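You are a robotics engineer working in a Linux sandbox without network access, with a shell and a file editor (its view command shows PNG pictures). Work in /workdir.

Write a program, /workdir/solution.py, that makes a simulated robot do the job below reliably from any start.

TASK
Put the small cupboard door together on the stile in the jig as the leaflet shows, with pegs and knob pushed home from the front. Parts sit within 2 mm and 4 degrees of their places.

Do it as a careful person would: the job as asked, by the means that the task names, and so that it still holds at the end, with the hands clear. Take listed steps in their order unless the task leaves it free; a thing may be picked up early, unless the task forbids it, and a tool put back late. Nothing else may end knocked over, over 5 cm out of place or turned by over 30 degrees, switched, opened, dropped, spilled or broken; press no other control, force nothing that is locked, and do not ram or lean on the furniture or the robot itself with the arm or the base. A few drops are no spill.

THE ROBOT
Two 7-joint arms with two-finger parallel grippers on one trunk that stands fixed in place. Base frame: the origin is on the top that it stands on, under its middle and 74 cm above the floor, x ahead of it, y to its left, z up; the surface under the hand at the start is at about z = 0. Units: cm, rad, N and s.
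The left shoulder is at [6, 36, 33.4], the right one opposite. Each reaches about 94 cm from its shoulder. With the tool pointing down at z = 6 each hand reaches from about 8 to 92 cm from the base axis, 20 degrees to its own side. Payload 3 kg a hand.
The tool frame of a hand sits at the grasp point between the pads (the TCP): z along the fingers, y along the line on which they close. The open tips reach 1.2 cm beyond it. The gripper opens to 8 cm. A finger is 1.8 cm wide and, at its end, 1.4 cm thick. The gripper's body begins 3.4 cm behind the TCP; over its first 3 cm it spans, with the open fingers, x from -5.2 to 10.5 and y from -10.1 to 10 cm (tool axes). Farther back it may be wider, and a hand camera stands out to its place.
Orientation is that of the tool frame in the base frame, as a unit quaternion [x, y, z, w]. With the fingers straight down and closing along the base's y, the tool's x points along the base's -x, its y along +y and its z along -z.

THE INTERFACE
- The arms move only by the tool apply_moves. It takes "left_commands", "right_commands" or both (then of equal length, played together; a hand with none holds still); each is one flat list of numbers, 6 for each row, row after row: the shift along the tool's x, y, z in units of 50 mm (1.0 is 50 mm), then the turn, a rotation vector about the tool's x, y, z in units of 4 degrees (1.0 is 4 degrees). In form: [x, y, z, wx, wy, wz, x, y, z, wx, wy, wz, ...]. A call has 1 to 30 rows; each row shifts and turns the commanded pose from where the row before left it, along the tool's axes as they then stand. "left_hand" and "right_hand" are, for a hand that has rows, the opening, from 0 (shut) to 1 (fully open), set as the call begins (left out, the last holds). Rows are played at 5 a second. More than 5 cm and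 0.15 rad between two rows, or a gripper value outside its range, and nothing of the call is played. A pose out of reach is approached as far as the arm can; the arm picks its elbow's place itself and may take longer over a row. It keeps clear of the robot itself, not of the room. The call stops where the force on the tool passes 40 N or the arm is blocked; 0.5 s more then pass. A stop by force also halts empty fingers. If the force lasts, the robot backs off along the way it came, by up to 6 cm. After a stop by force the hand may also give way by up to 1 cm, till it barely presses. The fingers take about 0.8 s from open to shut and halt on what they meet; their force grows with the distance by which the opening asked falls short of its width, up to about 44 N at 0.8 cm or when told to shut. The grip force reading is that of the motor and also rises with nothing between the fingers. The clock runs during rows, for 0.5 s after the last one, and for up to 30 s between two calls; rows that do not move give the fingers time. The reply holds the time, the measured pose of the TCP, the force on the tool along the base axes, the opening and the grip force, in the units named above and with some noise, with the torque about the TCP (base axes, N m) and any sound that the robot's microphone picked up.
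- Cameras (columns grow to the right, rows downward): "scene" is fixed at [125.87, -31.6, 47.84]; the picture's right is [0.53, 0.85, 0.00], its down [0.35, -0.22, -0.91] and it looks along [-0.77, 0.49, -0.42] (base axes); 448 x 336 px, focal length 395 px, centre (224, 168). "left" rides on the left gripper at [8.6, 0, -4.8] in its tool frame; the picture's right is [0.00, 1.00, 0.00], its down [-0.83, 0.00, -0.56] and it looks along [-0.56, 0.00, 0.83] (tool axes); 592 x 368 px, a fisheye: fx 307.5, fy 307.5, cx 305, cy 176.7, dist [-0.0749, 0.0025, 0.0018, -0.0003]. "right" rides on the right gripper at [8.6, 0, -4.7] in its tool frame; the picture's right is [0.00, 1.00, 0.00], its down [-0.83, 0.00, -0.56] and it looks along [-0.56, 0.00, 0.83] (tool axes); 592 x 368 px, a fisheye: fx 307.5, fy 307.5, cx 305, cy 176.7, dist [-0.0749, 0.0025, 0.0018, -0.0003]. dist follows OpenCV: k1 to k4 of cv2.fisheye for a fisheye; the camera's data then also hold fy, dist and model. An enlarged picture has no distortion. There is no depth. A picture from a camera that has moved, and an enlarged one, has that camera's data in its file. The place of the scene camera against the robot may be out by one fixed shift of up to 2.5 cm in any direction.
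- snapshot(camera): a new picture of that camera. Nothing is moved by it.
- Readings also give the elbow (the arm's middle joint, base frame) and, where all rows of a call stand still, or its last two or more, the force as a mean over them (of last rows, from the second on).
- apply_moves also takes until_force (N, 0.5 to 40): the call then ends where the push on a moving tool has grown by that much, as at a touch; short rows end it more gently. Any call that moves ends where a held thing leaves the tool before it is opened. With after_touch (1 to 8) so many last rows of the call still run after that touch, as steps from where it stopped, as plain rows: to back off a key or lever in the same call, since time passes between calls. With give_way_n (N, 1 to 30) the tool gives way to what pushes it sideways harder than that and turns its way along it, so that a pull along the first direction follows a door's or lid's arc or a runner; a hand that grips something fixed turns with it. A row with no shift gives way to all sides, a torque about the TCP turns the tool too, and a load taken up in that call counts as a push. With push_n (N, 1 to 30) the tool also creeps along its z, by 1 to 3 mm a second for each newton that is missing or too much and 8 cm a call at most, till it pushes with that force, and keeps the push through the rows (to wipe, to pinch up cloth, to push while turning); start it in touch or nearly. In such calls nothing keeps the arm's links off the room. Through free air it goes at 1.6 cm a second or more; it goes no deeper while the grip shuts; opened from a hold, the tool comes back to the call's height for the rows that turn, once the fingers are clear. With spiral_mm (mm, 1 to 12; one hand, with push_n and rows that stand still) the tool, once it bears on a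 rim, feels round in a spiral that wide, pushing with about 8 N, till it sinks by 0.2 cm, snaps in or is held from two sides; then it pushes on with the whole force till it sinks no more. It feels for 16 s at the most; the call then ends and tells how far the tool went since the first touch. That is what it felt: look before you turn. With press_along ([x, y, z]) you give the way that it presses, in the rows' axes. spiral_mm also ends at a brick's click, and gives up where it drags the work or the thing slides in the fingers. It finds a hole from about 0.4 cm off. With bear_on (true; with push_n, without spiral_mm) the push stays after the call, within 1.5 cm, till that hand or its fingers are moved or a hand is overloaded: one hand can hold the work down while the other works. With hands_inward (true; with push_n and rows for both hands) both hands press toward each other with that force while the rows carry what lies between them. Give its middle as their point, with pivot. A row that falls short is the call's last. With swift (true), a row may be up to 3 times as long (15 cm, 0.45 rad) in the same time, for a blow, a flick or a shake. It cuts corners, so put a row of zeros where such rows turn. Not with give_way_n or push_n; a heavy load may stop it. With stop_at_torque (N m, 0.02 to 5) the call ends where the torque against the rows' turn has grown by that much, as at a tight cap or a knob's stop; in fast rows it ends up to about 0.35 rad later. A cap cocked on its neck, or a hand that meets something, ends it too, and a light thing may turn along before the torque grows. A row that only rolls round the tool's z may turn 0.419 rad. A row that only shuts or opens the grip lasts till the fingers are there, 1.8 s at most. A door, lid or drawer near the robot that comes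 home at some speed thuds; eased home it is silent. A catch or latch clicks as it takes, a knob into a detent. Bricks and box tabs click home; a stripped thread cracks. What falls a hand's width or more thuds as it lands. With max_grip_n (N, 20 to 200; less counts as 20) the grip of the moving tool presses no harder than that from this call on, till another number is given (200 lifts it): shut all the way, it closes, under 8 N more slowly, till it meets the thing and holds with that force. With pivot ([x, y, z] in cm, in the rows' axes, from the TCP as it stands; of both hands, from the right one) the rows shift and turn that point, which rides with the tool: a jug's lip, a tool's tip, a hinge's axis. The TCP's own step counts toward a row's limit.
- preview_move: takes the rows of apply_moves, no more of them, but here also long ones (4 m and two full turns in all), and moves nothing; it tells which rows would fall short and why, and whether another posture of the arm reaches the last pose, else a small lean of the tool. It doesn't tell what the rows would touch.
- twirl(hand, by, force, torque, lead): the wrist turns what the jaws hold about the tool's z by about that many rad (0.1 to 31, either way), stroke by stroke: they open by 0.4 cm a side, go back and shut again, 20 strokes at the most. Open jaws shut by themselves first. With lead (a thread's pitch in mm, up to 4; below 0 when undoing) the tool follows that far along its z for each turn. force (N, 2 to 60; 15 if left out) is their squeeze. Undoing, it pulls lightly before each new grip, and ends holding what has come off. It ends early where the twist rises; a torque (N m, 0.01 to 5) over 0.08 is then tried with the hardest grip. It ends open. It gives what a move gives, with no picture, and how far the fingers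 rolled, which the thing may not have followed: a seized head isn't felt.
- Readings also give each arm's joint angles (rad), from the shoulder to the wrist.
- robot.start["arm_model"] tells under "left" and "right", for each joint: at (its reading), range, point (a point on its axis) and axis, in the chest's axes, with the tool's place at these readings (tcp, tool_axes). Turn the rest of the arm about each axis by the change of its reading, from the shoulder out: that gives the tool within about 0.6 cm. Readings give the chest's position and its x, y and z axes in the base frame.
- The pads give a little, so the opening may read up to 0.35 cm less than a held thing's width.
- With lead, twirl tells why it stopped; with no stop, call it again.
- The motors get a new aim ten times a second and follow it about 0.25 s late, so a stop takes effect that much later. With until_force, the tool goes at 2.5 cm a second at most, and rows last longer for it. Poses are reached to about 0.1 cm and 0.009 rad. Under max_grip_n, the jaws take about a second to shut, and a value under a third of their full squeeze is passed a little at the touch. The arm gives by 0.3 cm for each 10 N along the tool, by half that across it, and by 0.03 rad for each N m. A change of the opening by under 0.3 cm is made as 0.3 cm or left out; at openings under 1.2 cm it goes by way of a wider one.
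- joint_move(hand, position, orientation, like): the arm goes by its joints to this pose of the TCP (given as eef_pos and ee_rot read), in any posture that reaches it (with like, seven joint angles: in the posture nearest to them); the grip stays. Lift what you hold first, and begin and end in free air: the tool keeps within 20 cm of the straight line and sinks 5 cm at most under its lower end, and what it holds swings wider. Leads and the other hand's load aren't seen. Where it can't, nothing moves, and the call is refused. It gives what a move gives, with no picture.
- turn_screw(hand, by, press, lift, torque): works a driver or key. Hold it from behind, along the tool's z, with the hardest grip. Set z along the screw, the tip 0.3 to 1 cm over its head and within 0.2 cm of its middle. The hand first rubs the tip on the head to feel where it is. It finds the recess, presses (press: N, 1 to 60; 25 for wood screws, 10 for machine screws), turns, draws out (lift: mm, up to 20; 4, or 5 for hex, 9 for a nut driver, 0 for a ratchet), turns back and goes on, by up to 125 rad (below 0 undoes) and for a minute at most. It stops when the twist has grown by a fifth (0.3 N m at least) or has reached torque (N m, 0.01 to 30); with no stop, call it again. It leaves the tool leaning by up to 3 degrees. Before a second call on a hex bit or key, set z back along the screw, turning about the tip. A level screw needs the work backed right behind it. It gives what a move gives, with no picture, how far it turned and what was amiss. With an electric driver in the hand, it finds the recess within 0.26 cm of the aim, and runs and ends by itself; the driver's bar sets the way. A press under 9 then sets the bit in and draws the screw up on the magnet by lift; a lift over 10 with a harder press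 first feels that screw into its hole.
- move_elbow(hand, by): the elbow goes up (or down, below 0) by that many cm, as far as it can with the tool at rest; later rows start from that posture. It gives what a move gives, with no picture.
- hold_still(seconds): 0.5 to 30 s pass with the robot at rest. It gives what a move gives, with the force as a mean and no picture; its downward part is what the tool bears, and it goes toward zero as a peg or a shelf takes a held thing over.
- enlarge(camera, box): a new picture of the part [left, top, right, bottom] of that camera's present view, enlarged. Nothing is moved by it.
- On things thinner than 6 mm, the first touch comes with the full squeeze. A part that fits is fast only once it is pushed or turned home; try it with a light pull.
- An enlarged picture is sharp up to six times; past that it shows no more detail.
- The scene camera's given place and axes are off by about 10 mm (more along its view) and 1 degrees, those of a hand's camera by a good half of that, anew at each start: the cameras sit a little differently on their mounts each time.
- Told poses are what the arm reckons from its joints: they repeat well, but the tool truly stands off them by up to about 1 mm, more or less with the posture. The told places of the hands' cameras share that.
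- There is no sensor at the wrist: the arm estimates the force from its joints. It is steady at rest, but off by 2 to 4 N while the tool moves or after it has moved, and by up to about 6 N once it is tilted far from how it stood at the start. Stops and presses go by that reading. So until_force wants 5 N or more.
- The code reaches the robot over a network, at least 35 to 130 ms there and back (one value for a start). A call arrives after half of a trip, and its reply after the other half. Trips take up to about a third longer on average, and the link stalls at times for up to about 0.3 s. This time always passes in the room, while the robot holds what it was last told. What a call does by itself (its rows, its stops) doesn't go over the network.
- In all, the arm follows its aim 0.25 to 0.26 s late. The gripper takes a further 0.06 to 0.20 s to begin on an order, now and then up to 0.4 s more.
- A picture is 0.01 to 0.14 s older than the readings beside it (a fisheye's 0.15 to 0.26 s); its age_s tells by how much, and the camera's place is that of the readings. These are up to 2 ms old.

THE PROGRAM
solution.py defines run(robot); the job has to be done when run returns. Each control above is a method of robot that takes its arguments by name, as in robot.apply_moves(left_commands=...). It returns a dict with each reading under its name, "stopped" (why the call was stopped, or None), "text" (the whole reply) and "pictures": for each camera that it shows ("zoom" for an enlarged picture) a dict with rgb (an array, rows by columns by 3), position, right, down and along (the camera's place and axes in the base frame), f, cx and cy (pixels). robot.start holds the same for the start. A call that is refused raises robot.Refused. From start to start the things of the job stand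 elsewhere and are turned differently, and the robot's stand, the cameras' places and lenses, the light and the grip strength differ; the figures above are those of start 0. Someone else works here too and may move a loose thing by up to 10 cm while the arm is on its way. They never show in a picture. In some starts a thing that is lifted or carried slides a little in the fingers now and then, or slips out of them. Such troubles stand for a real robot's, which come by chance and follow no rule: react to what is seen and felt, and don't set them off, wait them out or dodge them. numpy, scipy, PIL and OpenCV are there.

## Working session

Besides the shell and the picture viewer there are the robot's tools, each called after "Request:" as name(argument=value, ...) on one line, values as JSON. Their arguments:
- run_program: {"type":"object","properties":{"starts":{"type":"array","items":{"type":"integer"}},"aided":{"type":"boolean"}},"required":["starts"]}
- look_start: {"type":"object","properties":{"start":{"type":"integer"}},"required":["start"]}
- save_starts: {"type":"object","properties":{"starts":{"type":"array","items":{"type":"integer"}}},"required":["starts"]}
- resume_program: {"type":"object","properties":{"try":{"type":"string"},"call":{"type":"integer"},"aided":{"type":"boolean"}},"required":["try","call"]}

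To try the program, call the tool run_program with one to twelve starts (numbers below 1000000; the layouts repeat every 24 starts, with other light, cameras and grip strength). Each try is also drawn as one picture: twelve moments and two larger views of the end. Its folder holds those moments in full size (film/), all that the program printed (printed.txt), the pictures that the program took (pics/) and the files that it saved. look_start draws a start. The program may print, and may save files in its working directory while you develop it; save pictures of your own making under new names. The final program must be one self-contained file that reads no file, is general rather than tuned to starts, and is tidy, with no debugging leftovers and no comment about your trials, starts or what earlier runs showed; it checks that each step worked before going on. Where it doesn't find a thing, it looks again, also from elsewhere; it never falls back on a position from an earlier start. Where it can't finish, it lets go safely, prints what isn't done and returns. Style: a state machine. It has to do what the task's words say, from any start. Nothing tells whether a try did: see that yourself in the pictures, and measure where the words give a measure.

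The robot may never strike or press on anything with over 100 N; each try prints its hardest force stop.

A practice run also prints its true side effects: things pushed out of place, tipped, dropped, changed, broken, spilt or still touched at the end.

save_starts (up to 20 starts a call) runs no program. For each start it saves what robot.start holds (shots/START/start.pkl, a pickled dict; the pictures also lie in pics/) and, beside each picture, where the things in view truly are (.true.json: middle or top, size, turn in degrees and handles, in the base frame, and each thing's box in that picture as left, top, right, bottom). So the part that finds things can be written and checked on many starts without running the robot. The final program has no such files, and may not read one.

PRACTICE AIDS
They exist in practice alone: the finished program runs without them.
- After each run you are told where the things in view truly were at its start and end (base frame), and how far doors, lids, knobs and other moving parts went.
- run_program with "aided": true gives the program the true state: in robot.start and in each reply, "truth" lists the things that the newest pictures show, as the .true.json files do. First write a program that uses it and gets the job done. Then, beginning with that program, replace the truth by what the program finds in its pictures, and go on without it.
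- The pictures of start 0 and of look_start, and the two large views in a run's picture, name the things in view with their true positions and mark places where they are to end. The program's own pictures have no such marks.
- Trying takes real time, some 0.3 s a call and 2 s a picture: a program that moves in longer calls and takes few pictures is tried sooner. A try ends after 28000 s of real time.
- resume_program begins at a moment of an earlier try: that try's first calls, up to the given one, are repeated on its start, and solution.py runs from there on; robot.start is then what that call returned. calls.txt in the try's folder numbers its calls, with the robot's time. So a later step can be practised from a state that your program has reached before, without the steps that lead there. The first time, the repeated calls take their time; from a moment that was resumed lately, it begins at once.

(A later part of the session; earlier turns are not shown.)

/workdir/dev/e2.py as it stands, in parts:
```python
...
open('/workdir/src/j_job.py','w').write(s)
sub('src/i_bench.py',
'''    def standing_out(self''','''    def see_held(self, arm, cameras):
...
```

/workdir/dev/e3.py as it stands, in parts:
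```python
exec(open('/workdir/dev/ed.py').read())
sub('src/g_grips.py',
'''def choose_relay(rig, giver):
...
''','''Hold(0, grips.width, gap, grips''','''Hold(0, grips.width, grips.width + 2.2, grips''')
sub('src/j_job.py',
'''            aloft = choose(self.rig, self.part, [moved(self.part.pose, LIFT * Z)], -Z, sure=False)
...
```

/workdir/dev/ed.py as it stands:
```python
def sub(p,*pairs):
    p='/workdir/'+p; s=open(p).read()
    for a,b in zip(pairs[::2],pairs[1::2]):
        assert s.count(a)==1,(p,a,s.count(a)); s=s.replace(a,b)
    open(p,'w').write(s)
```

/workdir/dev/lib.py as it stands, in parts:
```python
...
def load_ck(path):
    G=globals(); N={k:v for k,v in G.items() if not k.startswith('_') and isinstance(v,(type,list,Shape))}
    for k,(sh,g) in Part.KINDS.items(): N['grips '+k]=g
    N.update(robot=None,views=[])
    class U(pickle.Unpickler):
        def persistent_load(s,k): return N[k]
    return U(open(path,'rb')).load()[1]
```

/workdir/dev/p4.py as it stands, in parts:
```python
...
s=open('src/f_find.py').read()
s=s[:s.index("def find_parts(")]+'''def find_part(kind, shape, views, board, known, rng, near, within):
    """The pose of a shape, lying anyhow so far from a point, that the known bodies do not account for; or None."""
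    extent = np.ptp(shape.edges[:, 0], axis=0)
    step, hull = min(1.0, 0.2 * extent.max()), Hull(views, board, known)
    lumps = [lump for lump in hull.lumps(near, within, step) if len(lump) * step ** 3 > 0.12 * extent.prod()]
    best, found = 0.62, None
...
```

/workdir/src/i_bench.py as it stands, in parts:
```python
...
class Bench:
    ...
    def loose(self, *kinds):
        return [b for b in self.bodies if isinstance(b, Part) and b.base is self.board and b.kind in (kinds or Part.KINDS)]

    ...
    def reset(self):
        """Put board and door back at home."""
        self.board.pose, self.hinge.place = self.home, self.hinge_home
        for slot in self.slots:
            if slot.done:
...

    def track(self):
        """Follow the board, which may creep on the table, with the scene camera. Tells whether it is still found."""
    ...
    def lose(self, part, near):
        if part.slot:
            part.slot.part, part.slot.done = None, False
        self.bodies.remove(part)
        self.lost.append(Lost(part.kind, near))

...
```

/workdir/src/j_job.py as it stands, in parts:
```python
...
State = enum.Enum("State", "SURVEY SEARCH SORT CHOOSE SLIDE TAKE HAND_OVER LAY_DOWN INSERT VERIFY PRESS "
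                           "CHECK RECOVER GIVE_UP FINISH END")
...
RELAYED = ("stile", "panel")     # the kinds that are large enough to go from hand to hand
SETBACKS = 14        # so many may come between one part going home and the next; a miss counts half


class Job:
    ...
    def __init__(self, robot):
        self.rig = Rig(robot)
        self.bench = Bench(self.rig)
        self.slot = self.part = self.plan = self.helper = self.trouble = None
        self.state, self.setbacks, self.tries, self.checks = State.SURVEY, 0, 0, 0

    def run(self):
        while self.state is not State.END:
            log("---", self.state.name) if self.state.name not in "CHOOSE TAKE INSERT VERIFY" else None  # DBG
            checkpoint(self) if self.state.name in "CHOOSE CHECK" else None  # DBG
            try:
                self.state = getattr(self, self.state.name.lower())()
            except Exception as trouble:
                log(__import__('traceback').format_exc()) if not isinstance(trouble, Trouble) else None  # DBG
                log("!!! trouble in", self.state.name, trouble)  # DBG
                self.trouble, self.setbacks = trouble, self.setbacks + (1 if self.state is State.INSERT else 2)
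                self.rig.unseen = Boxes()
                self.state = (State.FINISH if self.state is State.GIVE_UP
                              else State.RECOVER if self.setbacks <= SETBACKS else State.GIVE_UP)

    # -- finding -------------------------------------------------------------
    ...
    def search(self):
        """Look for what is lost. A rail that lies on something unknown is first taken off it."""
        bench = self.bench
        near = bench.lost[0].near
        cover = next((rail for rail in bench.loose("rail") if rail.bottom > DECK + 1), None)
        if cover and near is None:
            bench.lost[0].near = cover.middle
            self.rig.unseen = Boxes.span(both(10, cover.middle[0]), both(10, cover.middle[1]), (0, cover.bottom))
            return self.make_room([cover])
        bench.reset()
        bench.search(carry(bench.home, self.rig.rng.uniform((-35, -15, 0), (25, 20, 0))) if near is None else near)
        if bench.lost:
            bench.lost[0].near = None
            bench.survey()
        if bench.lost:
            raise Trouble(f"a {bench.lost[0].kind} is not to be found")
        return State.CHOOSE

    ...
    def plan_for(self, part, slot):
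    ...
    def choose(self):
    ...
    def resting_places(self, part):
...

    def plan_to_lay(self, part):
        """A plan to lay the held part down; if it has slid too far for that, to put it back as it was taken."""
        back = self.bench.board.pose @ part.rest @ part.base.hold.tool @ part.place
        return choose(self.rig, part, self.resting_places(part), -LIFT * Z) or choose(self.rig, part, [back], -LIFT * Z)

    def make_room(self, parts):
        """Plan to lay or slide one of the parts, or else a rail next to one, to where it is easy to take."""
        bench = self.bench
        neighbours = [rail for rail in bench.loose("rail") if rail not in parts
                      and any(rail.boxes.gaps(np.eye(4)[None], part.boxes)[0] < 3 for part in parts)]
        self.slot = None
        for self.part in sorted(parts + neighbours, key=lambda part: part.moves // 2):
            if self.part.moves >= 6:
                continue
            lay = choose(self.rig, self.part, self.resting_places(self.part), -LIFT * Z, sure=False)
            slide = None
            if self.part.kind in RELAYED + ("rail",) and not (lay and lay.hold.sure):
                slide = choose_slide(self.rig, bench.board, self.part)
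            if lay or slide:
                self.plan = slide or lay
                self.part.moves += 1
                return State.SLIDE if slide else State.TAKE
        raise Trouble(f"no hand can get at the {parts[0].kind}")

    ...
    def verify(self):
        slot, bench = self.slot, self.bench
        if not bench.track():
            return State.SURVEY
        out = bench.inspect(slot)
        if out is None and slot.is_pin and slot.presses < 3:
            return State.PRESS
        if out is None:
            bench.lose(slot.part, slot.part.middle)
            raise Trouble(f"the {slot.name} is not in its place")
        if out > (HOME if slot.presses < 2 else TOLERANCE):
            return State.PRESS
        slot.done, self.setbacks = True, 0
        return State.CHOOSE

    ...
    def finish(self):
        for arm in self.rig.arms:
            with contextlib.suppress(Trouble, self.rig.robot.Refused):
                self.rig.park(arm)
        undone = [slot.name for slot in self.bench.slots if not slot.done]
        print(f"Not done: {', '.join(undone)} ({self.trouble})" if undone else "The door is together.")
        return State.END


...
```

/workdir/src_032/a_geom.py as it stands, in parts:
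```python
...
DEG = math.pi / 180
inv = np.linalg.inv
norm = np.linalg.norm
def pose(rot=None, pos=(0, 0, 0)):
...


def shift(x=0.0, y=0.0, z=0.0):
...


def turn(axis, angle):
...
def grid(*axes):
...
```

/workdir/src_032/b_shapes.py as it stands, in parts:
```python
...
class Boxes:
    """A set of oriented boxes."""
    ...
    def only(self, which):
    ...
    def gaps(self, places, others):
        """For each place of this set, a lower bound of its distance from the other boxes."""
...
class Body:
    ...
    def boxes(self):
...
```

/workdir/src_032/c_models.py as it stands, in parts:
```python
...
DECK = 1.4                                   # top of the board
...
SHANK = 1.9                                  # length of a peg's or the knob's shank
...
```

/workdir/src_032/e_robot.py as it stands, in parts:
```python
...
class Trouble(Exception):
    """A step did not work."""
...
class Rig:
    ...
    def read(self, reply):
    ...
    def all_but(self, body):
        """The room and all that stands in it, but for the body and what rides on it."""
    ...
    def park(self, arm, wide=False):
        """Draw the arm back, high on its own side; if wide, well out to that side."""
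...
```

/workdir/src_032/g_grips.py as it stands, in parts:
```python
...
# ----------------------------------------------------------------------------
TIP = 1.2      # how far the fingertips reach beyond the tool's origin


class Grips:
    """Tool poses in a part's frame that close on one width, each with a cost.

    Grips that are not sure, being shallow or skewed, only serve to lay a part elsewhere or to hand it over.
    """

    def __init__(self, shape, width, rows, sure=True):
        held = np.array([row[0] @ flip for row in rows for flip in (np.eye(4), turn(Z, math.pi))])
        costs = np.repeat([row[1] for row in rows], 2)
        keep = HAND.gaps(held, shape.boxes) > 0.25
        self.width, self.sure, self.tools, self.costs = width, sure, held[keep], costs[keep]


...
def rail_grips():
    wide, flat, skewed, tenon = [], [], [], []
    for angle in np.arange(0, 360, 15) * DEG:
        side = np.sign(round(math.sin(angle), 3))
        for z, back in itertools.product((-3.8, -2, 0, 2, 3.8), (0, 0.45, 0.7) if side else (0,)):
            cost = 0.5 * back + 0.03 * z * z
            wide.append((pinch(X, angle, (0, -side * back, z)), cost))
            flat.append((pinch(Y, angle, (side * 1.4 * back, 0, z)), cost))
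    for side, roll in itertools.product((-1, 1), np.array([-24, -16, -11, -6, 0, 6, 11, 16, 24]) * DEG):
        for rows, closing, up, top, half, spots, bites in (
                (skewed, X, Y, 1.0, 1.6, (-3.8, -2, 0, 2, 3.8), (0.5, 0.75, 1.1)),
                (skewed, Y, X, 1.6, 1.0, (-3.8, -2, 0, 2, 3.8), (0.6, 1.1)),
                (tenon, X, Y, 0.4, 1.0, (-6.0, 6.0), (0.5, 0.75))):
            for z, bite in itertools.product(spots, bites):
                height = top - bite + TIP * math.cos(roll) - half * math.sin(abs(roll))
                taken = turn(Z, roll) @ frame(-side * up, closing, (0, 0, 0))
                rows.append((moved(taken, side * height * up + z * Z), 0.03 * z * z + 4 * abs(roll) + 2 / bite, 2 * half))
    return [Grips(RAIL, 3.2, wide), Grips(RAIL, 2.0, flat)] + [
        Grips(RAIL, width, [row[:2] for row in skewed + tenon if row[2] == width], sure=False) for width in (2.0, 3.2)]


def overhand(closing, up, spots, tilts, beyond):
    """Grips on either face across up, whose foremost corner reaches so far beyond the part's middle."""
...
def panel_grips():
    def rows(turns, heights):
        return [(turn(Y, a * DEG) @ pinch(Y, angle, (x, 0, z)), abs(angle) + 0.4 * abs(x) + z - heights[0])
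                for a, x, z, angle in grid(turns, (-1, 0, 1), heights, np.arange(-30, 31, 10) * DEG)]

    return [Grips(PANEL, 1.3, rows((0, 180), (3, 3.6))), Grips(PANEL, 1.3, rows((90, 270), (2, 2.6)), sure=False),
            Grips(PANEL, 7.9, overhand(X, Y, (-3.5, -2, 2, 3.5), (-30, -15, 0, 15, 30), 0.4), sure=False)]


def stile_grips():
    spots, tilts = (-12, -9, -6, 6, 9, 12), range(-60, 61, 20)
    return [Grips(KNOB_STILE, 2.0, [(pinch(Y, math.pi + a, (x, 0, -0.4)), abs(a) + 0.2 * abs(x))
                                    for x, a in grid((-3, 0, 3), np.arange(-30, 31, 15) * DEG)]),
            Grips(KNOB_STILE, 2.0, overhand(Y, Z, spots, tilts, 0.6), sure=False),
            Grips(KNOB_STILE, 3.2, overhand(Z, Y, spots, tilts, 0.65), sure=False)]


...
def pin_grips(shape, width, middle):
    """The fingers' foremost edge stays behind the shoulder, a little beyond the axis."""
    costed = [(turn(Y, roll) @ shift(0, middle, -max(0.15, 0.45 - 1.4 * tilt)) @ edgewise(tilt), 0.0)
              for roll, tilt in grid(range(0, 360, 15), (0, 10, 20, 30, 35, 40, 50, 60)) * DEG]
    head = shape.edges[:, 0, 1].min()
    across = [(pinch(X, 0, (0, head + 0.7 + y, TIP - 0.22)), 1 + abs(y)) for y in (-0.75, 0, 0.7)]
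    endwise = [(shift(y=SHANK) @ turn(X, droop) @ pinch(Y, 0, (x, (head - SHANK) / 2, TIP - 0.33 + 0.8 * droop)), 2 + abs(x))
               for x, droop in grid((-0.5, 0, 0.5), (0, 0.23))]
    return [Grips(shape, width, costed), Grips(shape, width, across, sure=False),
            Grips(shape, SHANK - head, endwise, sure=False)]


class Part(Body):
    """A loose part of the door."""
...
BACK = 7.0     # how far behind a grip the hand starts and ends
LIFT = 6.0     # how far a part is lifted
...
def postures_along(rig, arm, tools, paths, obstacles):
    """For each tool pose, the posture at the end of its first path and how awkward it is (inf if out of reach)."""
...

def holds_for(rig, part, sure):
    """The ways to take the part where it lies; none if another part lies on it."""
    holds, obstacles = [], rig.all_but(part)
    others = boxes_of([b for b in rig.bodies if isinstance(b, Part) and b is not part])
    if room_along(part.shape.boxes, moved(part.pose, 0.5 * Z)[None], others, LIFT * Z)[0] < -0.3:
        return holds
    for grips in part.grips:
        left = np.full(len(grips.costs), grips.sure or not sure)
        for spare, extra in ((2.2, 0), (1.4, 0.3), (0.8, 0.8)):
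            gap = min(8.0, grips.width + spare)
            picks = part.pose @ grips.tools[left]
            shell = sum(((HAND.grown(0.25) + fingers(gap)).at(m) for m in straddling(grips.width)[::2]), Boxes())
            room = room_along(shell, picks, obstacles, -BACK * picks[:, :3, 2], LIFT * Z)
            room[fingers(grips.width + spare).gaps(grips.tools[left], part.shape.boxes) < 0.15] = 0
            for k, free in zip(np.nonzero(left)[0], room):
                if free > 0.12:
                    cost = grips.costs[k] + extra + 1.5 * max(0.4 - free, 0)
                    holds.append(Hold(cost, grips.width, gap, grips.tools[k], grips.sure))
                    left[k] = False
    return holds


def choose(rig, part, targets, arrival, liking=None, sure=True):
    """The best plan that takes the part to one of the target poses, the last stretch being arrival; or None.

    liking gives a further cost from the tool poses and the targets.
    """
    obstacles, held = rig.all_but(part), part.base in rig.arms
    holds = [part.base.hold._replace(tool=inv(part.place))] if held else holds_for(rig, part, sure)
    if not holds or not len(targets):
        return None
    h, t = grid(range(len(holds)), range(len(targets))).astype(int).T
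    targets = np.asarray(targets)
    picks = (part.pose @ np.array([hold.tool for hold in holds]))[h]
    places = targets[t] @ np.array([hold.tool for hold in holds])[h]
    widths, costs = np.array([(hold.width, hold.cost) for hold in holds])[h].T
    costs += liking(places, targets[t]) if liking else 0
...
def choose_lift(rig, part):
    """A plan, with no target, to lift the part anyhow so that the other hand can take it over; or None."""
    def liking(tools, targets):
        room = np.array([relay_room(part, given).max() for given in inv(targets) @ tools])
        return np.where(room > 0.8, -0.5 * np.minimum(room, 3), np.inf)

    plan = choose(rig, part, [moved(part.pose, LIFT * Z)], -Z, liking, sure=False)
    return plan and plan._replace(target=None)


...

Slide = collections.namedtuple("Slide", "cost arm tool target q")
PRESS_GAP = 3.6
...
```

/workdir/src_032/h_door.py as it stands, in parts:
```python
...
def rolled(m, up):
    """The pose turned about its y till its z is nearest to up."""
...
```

```bash
cd /workdir; cat src/a_geom.py; cat dev/rec.py dev/inject.py dev/lib.py dev/t50.py; ls runs/033_start63/ck
```

```text
import collections
import contextlib
import enum
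import functools
import itertools
import math

import cv2
import numpy as np
from scipy import ndimage
from scipy.sparse.csgraph import dijkstra
from scipy.spatial.transform import Rotation

# ----------------------------------------------------------------------------
# Geometry helpers (cm, rad; poses are 4 x 4 matrices)
# ----------------------------------------------------------------------------
X, Y, Z = np.eye(3)
DEG = math.pi / 180
inv = np.linalg.inv
norm = np.linalg.norm


def pose(rot=None, pos=(0, 0, 0)):
    m = np.eye(4)
    if rot is not None:
        m[:3, :3] = rot
    m[:3, 3] = pos
    return m


def shift(x=0.0, y=0.0, z=0.0):
    return pose(None, (x, y, z))


def turn(axis, angle):
    return pose(Rotation.from_rotvec(np.asarray(axis, float) * angle).as_matrix())


def twist(v):
    """Pose from three shifts and a rotation vector, or poses from rows of them."""
    v = np.array(v, float)
    m = np.tile(np.eye(4), v.shape[:-1] + (1, 1))
    m[..., :3, :3], m[..., :3, 3] = Rotation.from_rotvec(v[..., 3:]).as_matrix(), v[..., :3]
    return m


def rotvec(m):
    return Rotation.from_matrix(m[..., :3, :3]).as_rotvec()


def untwist(m):
    return np.concatenate([m[:3, 3], rotvec(m)])


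def moved(m, by):
    out = m.copy()
    out[:3, 3] += by
    return out


def carry(m, points):
    return np.asarray(points, float) @ m[:3, :3].T + m[:3, 3]


def unit(v):
    v = np.asarray(v, float)
    return v / np.maximum(norm(v, axis=-1, keepdims=True), 1e-12)


def grid(*axes):
    return np.array(list(itertools.product(*axes)), float)


CORNERS = grid((-1, 1), (-1, 1), (-1, 1))


def frame(z, y, pos):
    """Pose with the given z axis and a y axis as near to y as may be."""
    z = unit(z)
    y = unit(y - z * np.dot(y, z))
    return pose(np.column_stack([np.cross(y, z), y, z]), pos)


def apart(a, b):
    d = untwist(inv(a) @ b)
    return norm(d[:3]), norm(d[3:])


def between(a, b, s):
    rot = a[:3, :3] @ Rotation.from_rotvec(s * rotvec(inv(a) @ b)).as_matrix()
    return pose(rot, a[:3, 3] + s * (b[:3, 3] - a[:3, 3]))


class Chain:
    """Kinematics of one arm, for many postures at once."""

    def __init__(self, model, chest):
        self.at = np.array(model["at"])
        self.low, self.high = np.array(model["range"]).T
        self.points = carry(chest, model["point"])
        self.axes = unit(np.array(model["axis"]) @ chest[:3, :3].T)
        rot = Rotation.from_matrix(np.array(model["tool_axes"]).T).as_matrix()
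        self.tool = chest @ pose(rot, model["tcp"])
        self.skew = np.array([np.cross(np.eye(3), a) for a in self.axes])

    def links(self, q):
        """How each link has moved from the model's posture: (n, 7, 4, 4)."""
        d = np.atleast_2d(q) - self.at
        out = np.zeros((len(d), 7, 4, 4))
        out[:, :, 3, 3] = 1
        rot = (np.eye(3) + np.sin(d)[..., None, None] * self.skew
               + (1 - np.cos(d))[..., None, None] * (self.skew @ self.skew))
        out[:, :, :3, :3] = rot
        out[:, :, :3, 3] = self.points - np.einsum("njab,jb->nja", rot, self.points)
        for j in range(1, 7):
            out[:, j] = out[:, j - 1] @ out[:, j]
        return out

    def forward(self, q):
        return self.links(q)[:, 6] @ self.tool

    def jacobian(self, q):
        links = self.links(q)
        tool = links[:, 6] @ self.tool
        axes = np.einsum("njab,jb->nja", links[..., :3, :3], self.axes)
        points = np.einsum("njab,jb->nja", links[..., :3, :3], self.points) + links[..., :3, 3]
        slide = np.cross(axes, tool[:, None, :3, 3] - points) / 30
        return tool, np.concatenate([slide, axes], axis=2).transpose(0, 2, 1)

    def solve(self, goals, seeds, steps=40, centre=0.0):
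        """Postures for the goals from the seeds, and which of them arrived."""
        q = np.array(seeds, float).reshape(-1, 7)
        goals = np.broadcast_to(goals, (len(q), 4, 4))
        low, high = self.low + 0.04, self.high - 0.04
        for step in range(steps + 1):
            tool, jac = self.jacobian(q)
            err = np.concatenate([(goals[:, :3, 3] - tool[:, :3, 3]) / 30,
                                  rotvec(goals[:, :3, :3] @ tool[:, :3, :3].transpose(0, 2, 1))], axis=1)
            size = norm(err, axis=1)
            if step == steps or (size.max() < 2e-4 and not centre):
                break
            free = np.clip(np.minimum(q - low, high - q) / 0.15, 0.05, 1)
            weighted = jac * free[:, None, :]
            square = weighted @ jac.transpose(0, 2, 1) + (1e-4 + 0.05 * size ** 2)[:, None, None] * np.eye(6)
            wish = np.zeros_like(q)
            if centre and step < steps - 6:
                wish = centre * (np.exp((self.low - q) / 0.35) - np.exp((q - self.high) / 0.35))
                err = err - np.einsum("nab,nb->na", jac, wish)
            dq = wish + np.einsum("nab,na->nb", weighted, np.linalg.solve(square, err[..., None])[..., 0])
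            dq *= np.minimum(1, 0.6 / np.maximum(np.abs(dq).max(axis=1), 1e-9))[:, None]
            q = np.clip(q + dq, low, high)
        return q, size < 2e-3

    def room(self, q):
        """Distance of the nearest joint from its limit."""
        return np.minimum(q - self.low, self.high - q).min(axis=-1)


import pickle, time as _time, os
np.set_printoptions(precision=3, suppress=True, linewidth=200)
_R=[None]; _LOG=open('log.txt','w'); _K=[0]
def log(*a):
    a=[' '.join(f'{getattr(k,"kind",k)[:5]}:{v[0]:.2f}/{v[1]}' for k,v in x.items()) if isinstance(x,dict) else ' '.join(map(str,x)) if isinstance(x,list) else x for x in a]
    print(f'[{_R[0].n} t{_R[0].time:.0f}]' if _R[0] else '',*a,file=_LOG,flush=True)
def _draw(v,bodies):
    im=v.rgb[...,::-1].copy(); scr=boxes_of(bodies)
    for k,b in enumerate(bodies):
        pts,n=v.outline(b,scr,500)
        if len(pts):
            for p in v.project(carry(b.pose,pts))[0]: im[int(p[1]+.5),int(p[0]+.5)]=[(0,255,0),(0,0,255),(255,0,255),(0,255,255)][k%4]
    return im
def keep(views,bodies,tag):
    os.makedirs('k',exist_ok=True); _K[0]+=1; n=_R[0].n if _R[0] else _K[0]
    ims=[_draw(v,bodies) for v in views]; h=max(i.shape[0] for i in ims)
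    cv2.imwrite(f'k/{n:04d}_{tag}.jpg',np.hstack([np.pad(i,((0,h-i.shape[0]),(0,0),(0,0))) for i in ims]),[1,92])
    pickle.dump(([(v.rgb,v.pose,v.f,v.centre) for v in views],[(b.kind,b.pose) for b in bodies]),open(f'k/{n:04d}_{tag}.pkl','wb'))
def _pack(r):
    r=dict(r); r['pictures']={c:{**p,'rgb':cv2.imencode('.png',p['rgb'])[1].tobytes()} for c,p in r.get('pictures',{}).items()}
    return r
class Rec:
    def __init__(s,robot):
        s.r=robot; s.start=robot.start; s.Refused=robot.Refused; s.f=open('rec.pkl','wb'); pickle.dump(('start',{},_pack(robot.start)),s.f); s.n=0; s.truth=robot.start.get('truth'); s.time=0; _R[0]=s
    def __getattr__(s,name):
        def call(**kw):
            s.n+=1
            try: r=getattr(s.r,name)(**kw)
            except s.Refused as e:
                log('   [refused]',name,e); pickle.dump((name,kw,str(e)),s.f); s.f.flush(); raise
            pickle.dump((name,kw,_pack(r)),s.f); s.f.flush()
            s.time=r.get('time',s.time)
            if r.get('truth'): s.truth=r['truth']
            if r['stopped'] and 'as was asked' not in r['stopped']: log(f'   [{name} stopped]',r['stopped'][:85])
            if 'heard:' in r.get('text',''): log('   [sound]',r['text'].split('heard:')[1].split('\n')[0])
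            return r
        return call
def _named():
    G=globals(); N={k:v for k,v in G.items() if not k.startswith('_') and isinstance(v,(type,list,Shape))}
    for k,(sh,g) in Part.KINDS.items(): N['grips '+k]=g
    return N
def checkpoint(job):
    ids={id(v):k for k,v in _named().items()}; ids[id(job.rig.robot)]='robot'; ids[id(job.bench.views)]='views'
    class P(pickle.Pickler):
        def persistent_id(s,o): return ids.get(id(o))
    os.makedirs('ck',exist_ok=True); P(open(f'ck/{_R[0].n:04d}.pkl','wb')).dump((_R[0].n,job))
def restored(robot,path='/workdir/dev/resume.pkl'):
    N={**_named(),'robot':robot,'views':[]}
    class U(pickle.Unpickler):
        def persistent_load(s,k): return N[k]
    n,job=U(open(path,'rb')).load()
    if _R[0]: _R[0].n=n
    job.rig.read(robot.start); return job
_run=run
def run(robot):
    t=_time.time()
    try: _run(Rec(robot))
    except Trouble as e: log('TROUBLE',e); print('TROUBLE',e)
    finally: print('real',round(_time.time()-t),'cpu',round(_time.process_time()))


# development only: lets parts fall, to practise the recovery
DROPS = eval(open('/workdir/dev/drops.txt').read())
_take = Job.take
def _dropping_take(self):
    state = _take(self)
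    arm = self.plan.arm
    if state is State.INSERT and DROPS.get(self.part.kind):
        drop = DROPS[self.part.kind].pop(0)
        if drop:
            B = self.bench.board.pose[:3, :3]
            goal = moved(arm.pose, B @ np.array(drop[:3], float))
            goal[:3, :3] = (B @ twist((0, 0, 0, *drop[3:]))[:3, :3] @ B.T) @ goal[:3, :3]
            self.rig.glide(arm, goal)
            self.rig.jaws(arm, arm.gap + 3)
            self.rig.read(self.rig.robot.hold_still(seconds=1.5))
            log("@@@ dropped", self.part.kind, drop)
            raise Knock("dropped for practice")
    return state
Job.take = _dropping_take
_jobrun = Job.run
def _rolling_run(self):
    for p in self.bench.loose("peg", "knob"):
        p.place = rolled(p.place, Z)
    _jobrun(self)
Job.run = _rolling_run
import pickle,glob,time,sys
exec(''.join(open(f).read() for f in sorted(glob.glob('/workdir/src/*.py'))))
def log(*a): print(*a)
def keep(*a): pass
np.set_printoptions(precision=3,suppress=True,linewidth=150)
def draw(v,bodies,sc=1,extra=()):
    im=cv2.resize(v.rgb[...,::-1].copy(),None,fx=sc,fy=sc,interpolation=cv2.INTER_CUBIC if sc>=1 else cv2.INTER_AREA)
    scr=boxes_of(list(bodies)+list(extra))
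    for k,b in enumerate(bodies):
        pts,n=v.outline(b,scr,900)
        if len(pts):
            px,_=v.project(carry(b.pose,pts))
            for p in (px+0.5)*sc: cv2.circle(im,(int(p[0]),int(p[1])),0,[(0,255,0),(0,0,255),(255,0,255),(0,255,255)][k%4],-1)
    return im
def sheet(ims,nc,out='/workdir/dev/m.png'):
    h=max(i.shape[0] for i in ims); w=max(i.shape[1] for i in ims); nr=(len(ims)+nc-1)//nc
    M=np.zeros((nr*h,nc*w,3),np.uint8)
    for k,i in enumerate(ims):
        r,c=divmod(k,nc); M[r*h:r*h+i.shape[0],c*w:c*w+i.shape[1]]=i
    cv2.imwrite(out,M)
def ortho(v,F,xr,yr,s,grid=1):
    A,Bq=np.meshgrid(np.arange(xr[0],xr[1],1/s)+.5/s,np.arange(yr[0],yr[1],1/s)+.5/s)
    px,ok=v.project(carry(F,np.dstack([A,Bq,0*A])))
    im=cv2.remap(v.rgb[...,::-1].copy(),px.astype('f4'),None,cv2.INTER_CUBIC)
    for g in np.arange(math.ceil(xr[0]/grid)*grid,xr[1],grid):
        x=int((g-xr[0])*s); im[::4,x]=(0,255,0); cv2.putText(im,f'{g:g}',(x,12),0,.4,(0,0,255),1)
    for g in np.arange(math.ceil(yr[0]/grid)*grid,yr[1],grid):
        y=int((g-yr[0])*s); im[y,::4]=(0,255,0); cv2.putText(im,f'{g:g}',(0,y),0,.4,(0,0,255),1)
    return im
def unpack(r):
    if isinstance(r,str): return r
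    r['pictures']={c:{**p,'rgb':cv2.imdecode(np.frombuffer(p['rgb'],np.uint8),1)} for c,p in r['pictures'].items()}; return r
def records(d):
    f=open(d+'/rec.pkl','rb')
    while True:
        try: n,kw,r=pickle.load(f)
        except EOFError: return
        yield n,kw,unpack(r)
class End(BaseException): pass
class Replay:
    class Refused(Exception): pass
    def __init__(s,d,upto=10**9):
        s.it=records(d); s.start=next(s.it)[2]; s.n=0; s.upto=upto; s.truth=s.start.get('truth'); s.time=0
    def __getattr__(s,name):
        def call(**kw):
            s.n+=1
            try: n,k,r=next(s.it)
            except StopIteration: raise End('end')
            if n!=name or s.n>s.upto: raise End(f'call {s.n}: recorded {n}, asked {name}')
            if isinstance(r,str): raise s.Refused(r)
            s.time=r.get('time',s.time)
            if r.get('truth'): s.truth=r['truth']
            return r
        return call
def true_things(start):
    import json
    T={}
    for c in ['scene','right','left']:
        for t in json.load(open(f'/workdir/shots/{start%24}/pics/000_{c}.true.json'))['things']: T[t['name'],tuple(t['centre'])]=t
    return list(T.values())
def true_board(start):
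    b=[t for t in true_things(start) if t['name']=='door board'][0]; return shift(*b['centre'][:2],0)@turn(Z,135*DEG)
def load_views(d):
    it=records(d); st=next(it)[2]
    class R: start=st
    rig=Rig(R); arms={"left": rig.left, "right": rig.right, "scene": None}
    v0=[rig.view_of(p, arms[n]) for n,p in st['pictures'].items()]; vs=[]; truth={}
    for n,kw,r in it:
        if isinstance(r,str): continue
        rig.read(r)
        for t in r.get('truth') or []: truth[t['name'],tuple(t['centre'])]=t
        if n=='enlarge': vs.append(rig.view_of(r['pictures']['zoom'],arms[kw['camera']])); vs[-1].cam=kw['camera']
    return rig,v0,vs,list(truth.values())
def calibrated(d):
    s=int(d.split('start')[1]); rig,v0,vs,truth=load_views(d)
    B,sc=find_board(v0,rig.rng); B,sc=find_board(vs,rig.rng,B)
    board=Body('board',BOARD,B); hinge=Body('hinge',HINGE_STILE,HINGE_AT,board)
    stile=Body('stile',KNOB_STILE,shift(0,-11,3)@turn(X,math.pi),board)
    panels=[Body('panel',PANEL,shift(x,y,6.45),board) for x,y in PANEL_RACKS]
    L=[rig.left.lens,rig.right.lens,rig.scene_lens]
    sl={board:[3,3,.05,.001,.001,.1],hinge:None,stile:None,panels[0]:None,panels[1]:None}
    fit(vs,sl,rough=(3,2,1.2,.7),reach=(.5,.3,.2,.1),lenses=L,count=200)
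    return rig,vs,list(sl),true_things(s)
def cached(d):
    s=int(d.split('start')[1]); rig,v0,vs,truth=load_views(d); B,L=pickle.load(open('/workdir/dev/cache.pkl','rb'))[d]
    rig.left.lens.fix,rig.right.lens.fix,rig.scene_lens.fix=L
    board=Body('board',BOARD,B); hinge=Body('hinge',HINGE_STILE,HINGE_AT,board)
    stile=Body('stile',KNOB_STILE,shift(0,-11,3)@turn(X,math.pi),board)
    panels=[Body('panel',PANEL,shift(x,y,6.45),board) for x,y in PANEL_RACKS]
    pins=[Body('peg',PEG,shift(x,y,CRADLE_TOP),board) for x,y in PEG_CRADLES]+[Body('knob',KNOB,shift(*KNOB_CRADLE,CRADLE_TOP),board)]
    return rig,vs,[board,hinge,stile]+panels+pins,true_things(s)
SURVEYS=sorted(glob.glob('/workdir/runs/009*')+glob.glob('/workdir/runs/010*'))
def load_ck(path):
    G=globals(); N={k:v for k,v in G.items() if not k.startswith('_') and isinstance(v,(type,list,Shape))}
    for k,(sh,g) in Part.KINDS.items(): N['grips '+k]=g
    N.update(robot=None,views=[])
    class U(pickle.Unpickler):
        def persistent_load(s,k): return N[k]
    return U(open(path,'rb')).load()[1]
exec(open('/workdir/dev/lib.py').read())
job=load_ck('runs/031_start3/ck/0477.pkl')
rig,bench,part,slot=job.rig,job.bench,job.part,job.slot
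arm=part.base
print(arm.hold, untwist(part.place@arm.hold.tool))
tg=job.resting_places(part); print(len(tg))
obst=rig.all_but(part)
places=np.array(tg)@inv(part.place)
room=room_along(HAND.grown(0.25)+fingers(1.3+0.9),places,obst,-BACK*places[:,:3,2],LIFT*Z)
print(room)
print(room_along(fingers(1.3+0.9),places,obst,-BACK*places[:,:3,2],LIFT*Z))
print(job.plan_for(part,slot))
0032.pkl
0057.pkl
0073.pkl
0087.pkl
0101.pkl
0138.pkl
0176.pkl
0217.pkl
0260.pkl
0303.pkl
0341.pkl
0389.pkl
0414.pkl
0482.pkl
0506.pkl
0548.pkl
0601.pkl
0605.pkl
0607.pkl
0609.pkl
0611.pkl
0613.pkl
0615.pkl
0617.pkl
```

```bash
cd /workdir; cp -r src src_033; cat > /tmp/e1.py <<'EOF'
exec(open('dev/ed.py').read())
sub('src/g_grips.py',
'''TIP = 1.2      # how far the fingertips reach beyond the tool's origin
''','''TIP = 1.2      # how far the fingertips reach beyond the tool's origin
SURE, FAIR, ROUGH = range(3)
''',
'''    """Tool poses in a part's frame that close on one width, each with a cost.

    Grips that are not sure, being shallow or skewed, only serve to lay a part elsewhere or to hand it over.
    """

    def __init__(self, shape, width, rows, sure=True):''',
'''    """Tool poses in a part's frame that close on one width, each with a cost.

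    Only sure grips serve to put a part in. Fair ones, being shallow or skewed, serve to lay it elsewhere
    or to hand it over, and rough ones to get a fallen pin out into the open.
    """

    def __init__(self, shape, width, rows, grade=SURE):''',
'''self.width, self.sure, self.tools, self.costs = width, sure, held[keep], costs[keep]''',
'''self.width, self.grade, self.tools, self.costs = width, grade, held[keep], costs[keep]''',
'''if row[2] == width], sure=False) for width''','''if row[2] == width], FAIR) for width''',
'''rows((90, 270), (2, 2.6)), sure=False),''','''rows((90, 270), (2, 2.6)), FAIR),''',
'''(-30, -15, 0, 15, 30), 0.4), sure=False)]''','''(-30, -15, 0, 15, 30), 0.4), FAIR)]''',
'''spots, tilts, 0.6), sure=False),''','''spots, tilts, 0.6), FAIR),''',
'''spots, tilts, 0.65), sure=False)]''','''spots, tilts, 0.65), FAIR)]''',
'''    """The fingers' foremost edge stays behind the shoulder, a little beyond the axis."""
    costed = [''','''    """In a sure grip the fingers' foremost edge stays behind the shoulder, a little beyond the axis."""
    behind = [''',
'''    return [Grips(shape, width, costed), Grips(shape, width, across, sure=False),
            Grips(shape, SHANK - head, endwise, sure=False)]
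''','''
    def skewed(closing, up, at, skews, beyond):
        return [(at @ turn(up, skew * DEG) @ tool, cost + (up is Z) * abs(skew) / 20)
                for skew in skews for tool, cost in overhand(closing, up, [0], (0, -20, 20, -35, 35, -50, 50), beyond)]

    lying = skewed(X, Z, shift(y=head + 0.7), range(-45, 46, 15), 0.45)
    standing = skewed(X, Y, shift(y=head + 0.7), range(0, 180, 15), 0.45)
    lengthwise = skewed(Y, Z, shift(y=(head + SHANK) / 2), range(-30, 31, 15), 0.4)
    return [Grips(shape, width, behind), Grips(shape, width, across, FAIR), Grips(shape, SHANK - head, endwise, FAIR),
            Grips(shape, width, lying + standing, ROUGH), Grips(shape, SHANK - head, lengthwise, ROUGH)]
''',
'''def holds_for(rig, part, sure):
    """The ways to take the part where it lies; none if another part lies on it."""''',
'''def holds_for(rig, part, worst):
    """The ways, down to the worst grade, to take the part where it lies; none if another part lies on it."""''',
'''np.full(len(grips.costs), grips.sure or not sure)''','''np.full(len(grips.costs), grips.grade <= worst)''',
'''grips.tools[k], grips.sure))''','''grips.tools[k], grips.grade == SURE))''',
'''liking=None, sure=True):''','''liking=None, worst=SURE):''',
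'''else holds_for(rig, part, sure)''','''else holds_for(rig, part, worst)''',
'''-Z, liking, sure=False)''','''-Z, liking, FAIR)''',
)
sub('src/i_bench.py',
'''part.slot.part, part.slot.done = None, False''','''part.slot.part, part.slot.done, part.slot.presses = None, False, 0''')
sub('src/j_job.py',
'''SETBACKS = 14        # so many may come between one part going home and the next; a miss counts half
''','''PATIENCE = 45        # the effort that one part may take: 1 for each fresh choice, 2 for each setback
''',
'''        self.slot = self.part = self.plan = self.helper = self.trouble = None
        self.state, self.setbacks, self.tries, self.checks = State.SURVEY, 0, 0, 0
''','''        self.slot = self.part = self.plan = self.helper = None
        self.state, self.trouble = State.SURVEY, Trouble("no way was found")
        self.efforts, self.tries, self.checks = collections.Counter(), 0, 0
''',
'''                self.trouble, self.setbacks = trouble, self.setbacks + (1 if self.state is State.INSERT else 2)
                self.rig.unseen = Boxes()
                self.state = (State.FINISH if self.state is State.GIVE_UP
                              else State.RECOVER if self.setbacks <= SETBACKS else State.GIVE_UP)
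''','''                self.trouble, self.rig.unseen = trouble, Boxes()
                self.state = (State.FINISH if self.state is State.GIVE_UP
                              else State.RECOVER if self.may_spend(2) else State.GIVE_UP)

    def may_spend(self, effort):
        """Count the effort against the present stage of the work. Tells whether there is patience left."""
        stage = sum(slot.done for slot in self.bench.slots)
        self.efforts[stage] += effort
        return self.efforts[stage] <= PATIENCE
''',
'''        bench = self.bench
        if not (bench.found and bench.track()):
''','''        bench = self.bench
        if not self.may_spend(1):
            return State.GIVE_UP
        if not (bench.found and bench.track()):
''',
'''    def plan_to_lay(self, part):
        """A plan to lay the held part down; if it has slid too far for that, to put it back as it was taken."""
        back = self.bench.board.pose @ part.rest @ part.base.hold.tool @ part.place
        return choose(self.rig, part, self.resting_places(part), -LIFT * Z) or choose(self.rig, part, [back], -LIFT * Z)
''','''    def plan_to_lay(self, part):
        """A plan to lay the part where it is easy to take, or None.

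        Failing that, a pin is laid on the open board, and a part in the hand is put back as it was taken.
        """
        rig, board = self.rig, self.bench.board
        plan = choose(rig, part, self.resting_places(part), -LIFT * Z, worst=FAIR)
        if not plan and part.is_pin:
            spots = [board.pose @ spot for spot in OPEN_SPOTS]
            plan = choose(rig, part, [s for s in spots if norm(s[:3, 3] - part.middle) > 3], -LIFT * Z, worst=ROUGH)
        if not plan and part.base in rig.arms:
            plan = choose(rig, part, [board.pose @ part.rest @ part.base.hold.tool @ part.place], -LIFT * Z)
        return plan
''',
'''            lay = choose(self.rig, self.part, self.resting_places(self.part), -LIFT * Z, sure=False)
            slide = None
''','''            lay, slide = self.plan_to_lay(self.part), None
''',
'''slot.is_pin and slot.presses < 3:''','''slot.is_pin and slot.presses < 2:''',
'''        slot.done, self.setbacks = True, 0
''','''        slot.done = True
''',
'''            with contextlib.suppress(Trouble, self.rig.robot.Refused):
                self.rig.park(arm)
        undone''','''            with contextlib.suppress(Exception):
                self.rig.park(arm)
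        undone''',
)
sub('src/g_grips.py',
'''Slide = collections.namedtuple(''','''# Poses in the board frame, before the jig, from which a pin that is let go comes to lie on its side.
OPEN_SPOTS = [shift(x, -9, DECK + 1.5) @ turn(Z, heading * DEG) @ turn(X, pitch * DEG) @ turn(Y, roll * DEG)
              for x, heading, pitch, roll in grid((-8, 0, 8), range(0, 360, 90), (0, 30), range(0, 360, 30))]

Slide = collections.namedtuple(''')
EOF
python3 /tmp/e1.py; grep -n "sure" src/*.py | grep -v "measure" ; dev/build.sh
```

```text
src/f_find.py:153:        """How sure the pictures are of wood at each point (0 to 1), if so many proofs are enough."""
src/f_find.py:171:        """The connected parts of the hull within so far from a point, as lists of points, the surest first."""
src/g_grips.py:13:    Only sure grips serve to put a part in. Fair ones, being shallow or skewed, serve to lay it elsewhere
src/g_grips.py:83:    """In a sure grip the fingers' foremost edge stays behind the shoulder, a little beyond the axis."""
src/g_grips.py:134:Hold = collections.namedtuple("Hold", "cost width gap tool sure")
src/g_grips.py:237:    """For each of the part's sure grips, how far it keeps from a hand that holds the part at the given pose."""
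src/g_grips.py:254:    """A plan for the other hand to take the held part over in the air, with a sure grip; or None.
src/i_bench.py:343:        part, slack = arm.load, IN_HAND if arm.hold.sure else ASKEW
src/j_job.py:158:        if self.part.kind in RELAYED and (not (again and self.part.base.hold.sure) or self.tries >= 4):
src/j_job.py:202:            if self.part.kind in RELAYED + ("rail",) and not (lay and lay.hold.sure):
src/j_job.py:255:        if abs(arm.gap + 0.08 - hold.width) > (0.25 if hold.sure else 0.45) or arm.squeeze < HOLDING:
src/j_job.py:263:        log("=====", self.slot.name if self.slot else "lay " + part.kind, arm.name, round(self.plan.cost, 1), hold.sure, "x", F[:3, 0], "z", F[:3, 2], "at", F[:3, 3])  # DBG
src/j_job.py:324:            arm.hold = arm.hold._replace(width=arm.gap, sure=False)
src/j_job.py:332:        """Measure the held part against its place. Gives the new views."""
src/j_job.py:393:        slot.plan = self.plan._replace(hold=arm.hold) if arm.hold.sure else self.plan
2833 solution.py
```

```bash
cd /workdir; cat > dev/t56.py <<'EOF'
exec(open('/workdir/dev/lib.py').read())
job=load_ck(sys.argv[1]); kind=sys.argv[2]; N=int(sys.argv[3])
rig,bench=job.rig,job.bench
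bench.reset()
print([ (s.name,s.done) for s in bench.slots if s.is_pin], [len(g.costs) for g in Part.KINDS[kind][1]])
part=bench.loose(kind)[0]; slot=next(s for s in bench.slots if s.kind==kind and not s.part)
rng=np.random.default_rng(0)
head=part.shape.edges[:,0,1].min(); R=0.65 if kind=='peg' else 1.1
for n in range(N):
    while True:
        x,y,a=rng.uniform(-16,30),rng.uniform(-8,2.3),rng.uniform(0,360)
        if n%2: x,y=rng.uniform(-14,14),rng.uniform(0,2.3)
        st=rng.uniform()<0.2
        if st: P=shift(x,y,DECK-head)@turn(Z,a*DEG)@turn(X,90*DEG)
        else:
            dr=0.23 if kind=='knob' or rng.uniform()<0.5 else 0
            P=shift(x,y,DECK+(0.65 if kind=='peg' else 0.78))@turn(Z,a*DEG)@turn(X,-dr)
        part.place=rolled(P,Z) if not st else P
        o=rig.all_but(part); o=o.only(o.poses[:,2,3]+o.halves[:,2]>DECK+0.3)
        if part.shape.boxes.gaps(part.pose[None],o)[0]>0: break
    t=time.time(); p=job.plan_for(part,slot); how='direct'
    if not p:
        p=job.plan_to_lay(part); how=None if not p else 'cradle' if (inv(bench.board.pose)@p.target)[0,3]>15 else 'open'
    print(f'{x:6.1f} {y:5.1f} {a:4.0f} {"stand" if st else "lie  "} {how} {time.time()-t:.1f}s', '' if not p else f'{p.arm.name} w{p.hold.width:.1f} c{p.hold.cost:.1f}',flush=True)
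EOF
export OMP_NUM_THREADS=1; (timeout 550 python3 dev/t56.py runs/033_start63/ck/0506.pkl peg 30 > /tmp/a.txt 2>&1 &  timeout 550 python3 dev/t56.py runs/033_start63/ck/0506.pkl knob 24 > /tmp/b.txt 2>&1; wait); cat /tmp/a.txt /tmp/b.txt
```

```text
[('peg', True), ('peg', False), ('peg', False), ('peg', False), ('knob', False)] [384, 6, 12, 532, 140]
  13.3  -5.2   15 stand open 3.8s right w1.3 c2.6
   6.4   1.3  218 lie   None 1.2s 
 -15.9   0.8   12 lie   open 1.6s left w1.3 c3.2
  -2.2   0.1  108 stand open 1.4s left w1.3 c3.1
  14.8  -1.3  222 lie   open 2.9s right w1.3 c2.6
   5.3   0.9  234 stand None 1.2s 
  17.2  -2.6  112 lie   cradle 1.2s left w3.1 c2.1
  -5.0   1.4  206 lie   None 1.3s 
  22.3   0.1   86 lie   open 2.9s right w1.3 c1.0
   8.3   0.5  162 stand None 1.3s 
   2.6  -6.0   33 lie   cradle 0.8s left w1.3 c0.2
  -3.8   0.2  339 lie   open 1.7s left w1.3 c3.2
   8.3   0.1  149 lie   None 1.4s 
  11.9   0.6  289 lie   None 1.3s 
  26.8  -7.6  264 lie   None 1.7s 
   0.4   2.1  273 stand None 1.2s 
  22.7  -7.3  124 lie   cradle 1.4s right w1.3 c0.3
  10.9   0.5   87 stand open 1.5s left w1.3 c3.2
  -2.7  -2.0  199 lie   open 2.1s left w1.3 c3.2
  -2.6   2.1   52 stand None 1.1s 
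  21.8  -3.7  299 stand open 3.0s left w1.3 c2.6
  -6.3   1.6  235 lie   None 1.2s 
  28.9  -0.0  111 lie   cradle 1.1s right w3.1 c2.4
  13.9   0.7  124 stand open 1.8s left w1.3 c3.5
  24.5   0.4  240 lie   cradle 1.2s right w1.3 c2.0
 -10.0   1.5   89 lie   None 1.3s 
   2.2   1.4  202 lie   None 1.2s 
  13.5   1.3   32 stand None 1.3s 
  19.5   2.1  212 lie   None 1.3s 
  -3.1   0.1   64 lie   None 1.2s 
[('peg', True), ('peg', False), ('peg', False), ('peg', False), ('knob', False)] [384, 6, 12, 532, 140]
  13.3  -5.2   15 stand None 3.1s 
 -13.1   1.7  309 stand None 1.2s 
 -14.7  -6.7  241 lie   cradle 0.7s left w4.3 c2.8
   6.2   1.2   49 lie   None 1.4s 
  10.3  -4.7  214 lie   direct 0.3s left w2.2 c0.0
   3.4   0.2   82 lie   None 1.3s 
  20.2  -5.5  316 stand None 4.7s 
   8.3   0.5  162 stand None 1.4s 
   2.6  -6.0   33 lie   direct 0.7s left w2.2 c0.0
  12.4   0.8   72 stand None 1.2s 
   7.0  -3.6  223 lie   open 2.0s left w2.2 c2.6
  -0.1   1.2  273 lie   None 1.2s 
   3.1  -0.4  256 lie   None 1.2s 
  13.1   0.0  334 lie   open 1.8s right w2.2 c3.4
  24.9   0.5  173 lie   direct 0.4s right w2.2 c0.9
   1.1   1.0   96 lie   None 1.2s 
 -14.1  -0.5  221 stand None 1.6s 
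  -7.7   0.3  320 lie   open 1.6s right w2.2 c3.4
  11.0  -2.3  291 lie   open 1.8s left w2.2 c4.3
  -9.9   0.9  305 lie   open 1.4s left w2.2 c5.2
 -15.5  -4.2   28 lie   direct 0.6s left w2.2 c0.0
   0.3   0.8  317 lie   open 1.5s right w2.2 c4.2
  -1.5  -6.1  317 lie   direct 0.7s left w2.2 c0.0
  -9.3   0.9  257 lie   None 1.3s 
```

```bash
cd /workdir; cat > dev/t57.py <<'EOF'
exec(open('/workdir/dev/lib.py').read())
job=load_ck('runs/033_start63/ck/0506.pkl')
rig,bench=job.rig,job.bench
bench.reset(); print(bench.board.pose)
for kind,x,y,a,st in [('peg',6.4,1.3,218,0),('peg',5.3,.9,234,1),('peg',-5,1.4,206,0),('peg',8.3,.1,149,0),('peg',-3.1,.1,64,0),('peg',0.4,2.1,273,1),('peg',-10,1.5,89,0),('knob',13.3,-5.2,15,1),('knob',3.1,-.4,256,0)]:
    part=bench.loose(kind)[0]; head=part.shape.edges[:,0,1].min(); keepit=part.place
    if st: P=shift(x,y,DECK-head)@turn(Z,a*DEG)@turn(X,90*DEG)
    else: P=shift(x,y,DECK+(0.65 if kind=='peg' else 0.78))@turn(Z,a*DEG)@turn(X,-0.23*(kind=='knob'))
    part.place=P
    H=holds_for(rig,part,ROUGH); print(kind,x,y,a,st,len(H))
    if H:
        picks=part.pose@np.array([h.tool for h in H])
        for arm in rig.arms:
            q,c=postures_along(rig,arm,picks,[-BACK*picks[:,:3,2],LIFT*Z],rig.all_but(part))
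            q,c2=postures_along(rig,arm,picks,[-BACK*picks[:,:3,2]],rig.all_but(part))
            print('  ',arm.name,np.isfinite(c).sum(),np.isfinite(c2).sum())
        for F in (inv(bench.board.pose)@picks)[:6]: print('     x',F[:3,0],'z',F[:3,2])
    part.place=keepit
EOF
OMP_NUM_THREADS=1 python3 dev/t57.py
```

```text
[[-0.706 -0.708  0.002 46.969]
 [ 0.708 -0.706 -0.001  7.381]
 [ 0.002  0.     1.     0.098]
 [ 0.     0.     0.     1.   ]]
peg 6.4 1.3 218 0 0
peg 5.3 0.9 234 1 0
peg -5 1.4 206 0 0
peg 8.3 0.1 149 0 0
peg -3.1 0.1 64 0 3
   left 3 3
   right 0 0
     x [-0.209  0.608  0.766] z [-0.249  0.724 -0.643]
     x [0.123 0.631 0.766] z [ 0.146  0.752 -0.643]
     x [-0.045  0.641  0.766] z [-0.053  0.764 -0.643]
peg 0.4 2.1 273 1 0
peg -10 1.5 89 0 0
knob 13.3 -5.2 15 1 39
   left 36 36
   right 21 21
     x [ 0.259 -0.966  0.   ] z [ 0. -0. -1.]
     x [-0.243  0.908  0.342] z [-0.089  0.33  -0.94 ]
     x [ 0.243 -0.908 -0.342] z [-0.089  0.33  -0.94 ]
     x [-0.212  0.791  0.574] z [-0.148  0.554 -0.819]
     x [-0.166  0.621  0.766] z [-0.198  0.74  -0.643]
     x [-0.47   0.814  0.342] z [-0.171  0.296 -0.94 ]
knob 3.1 -0.4 256 0 0
```

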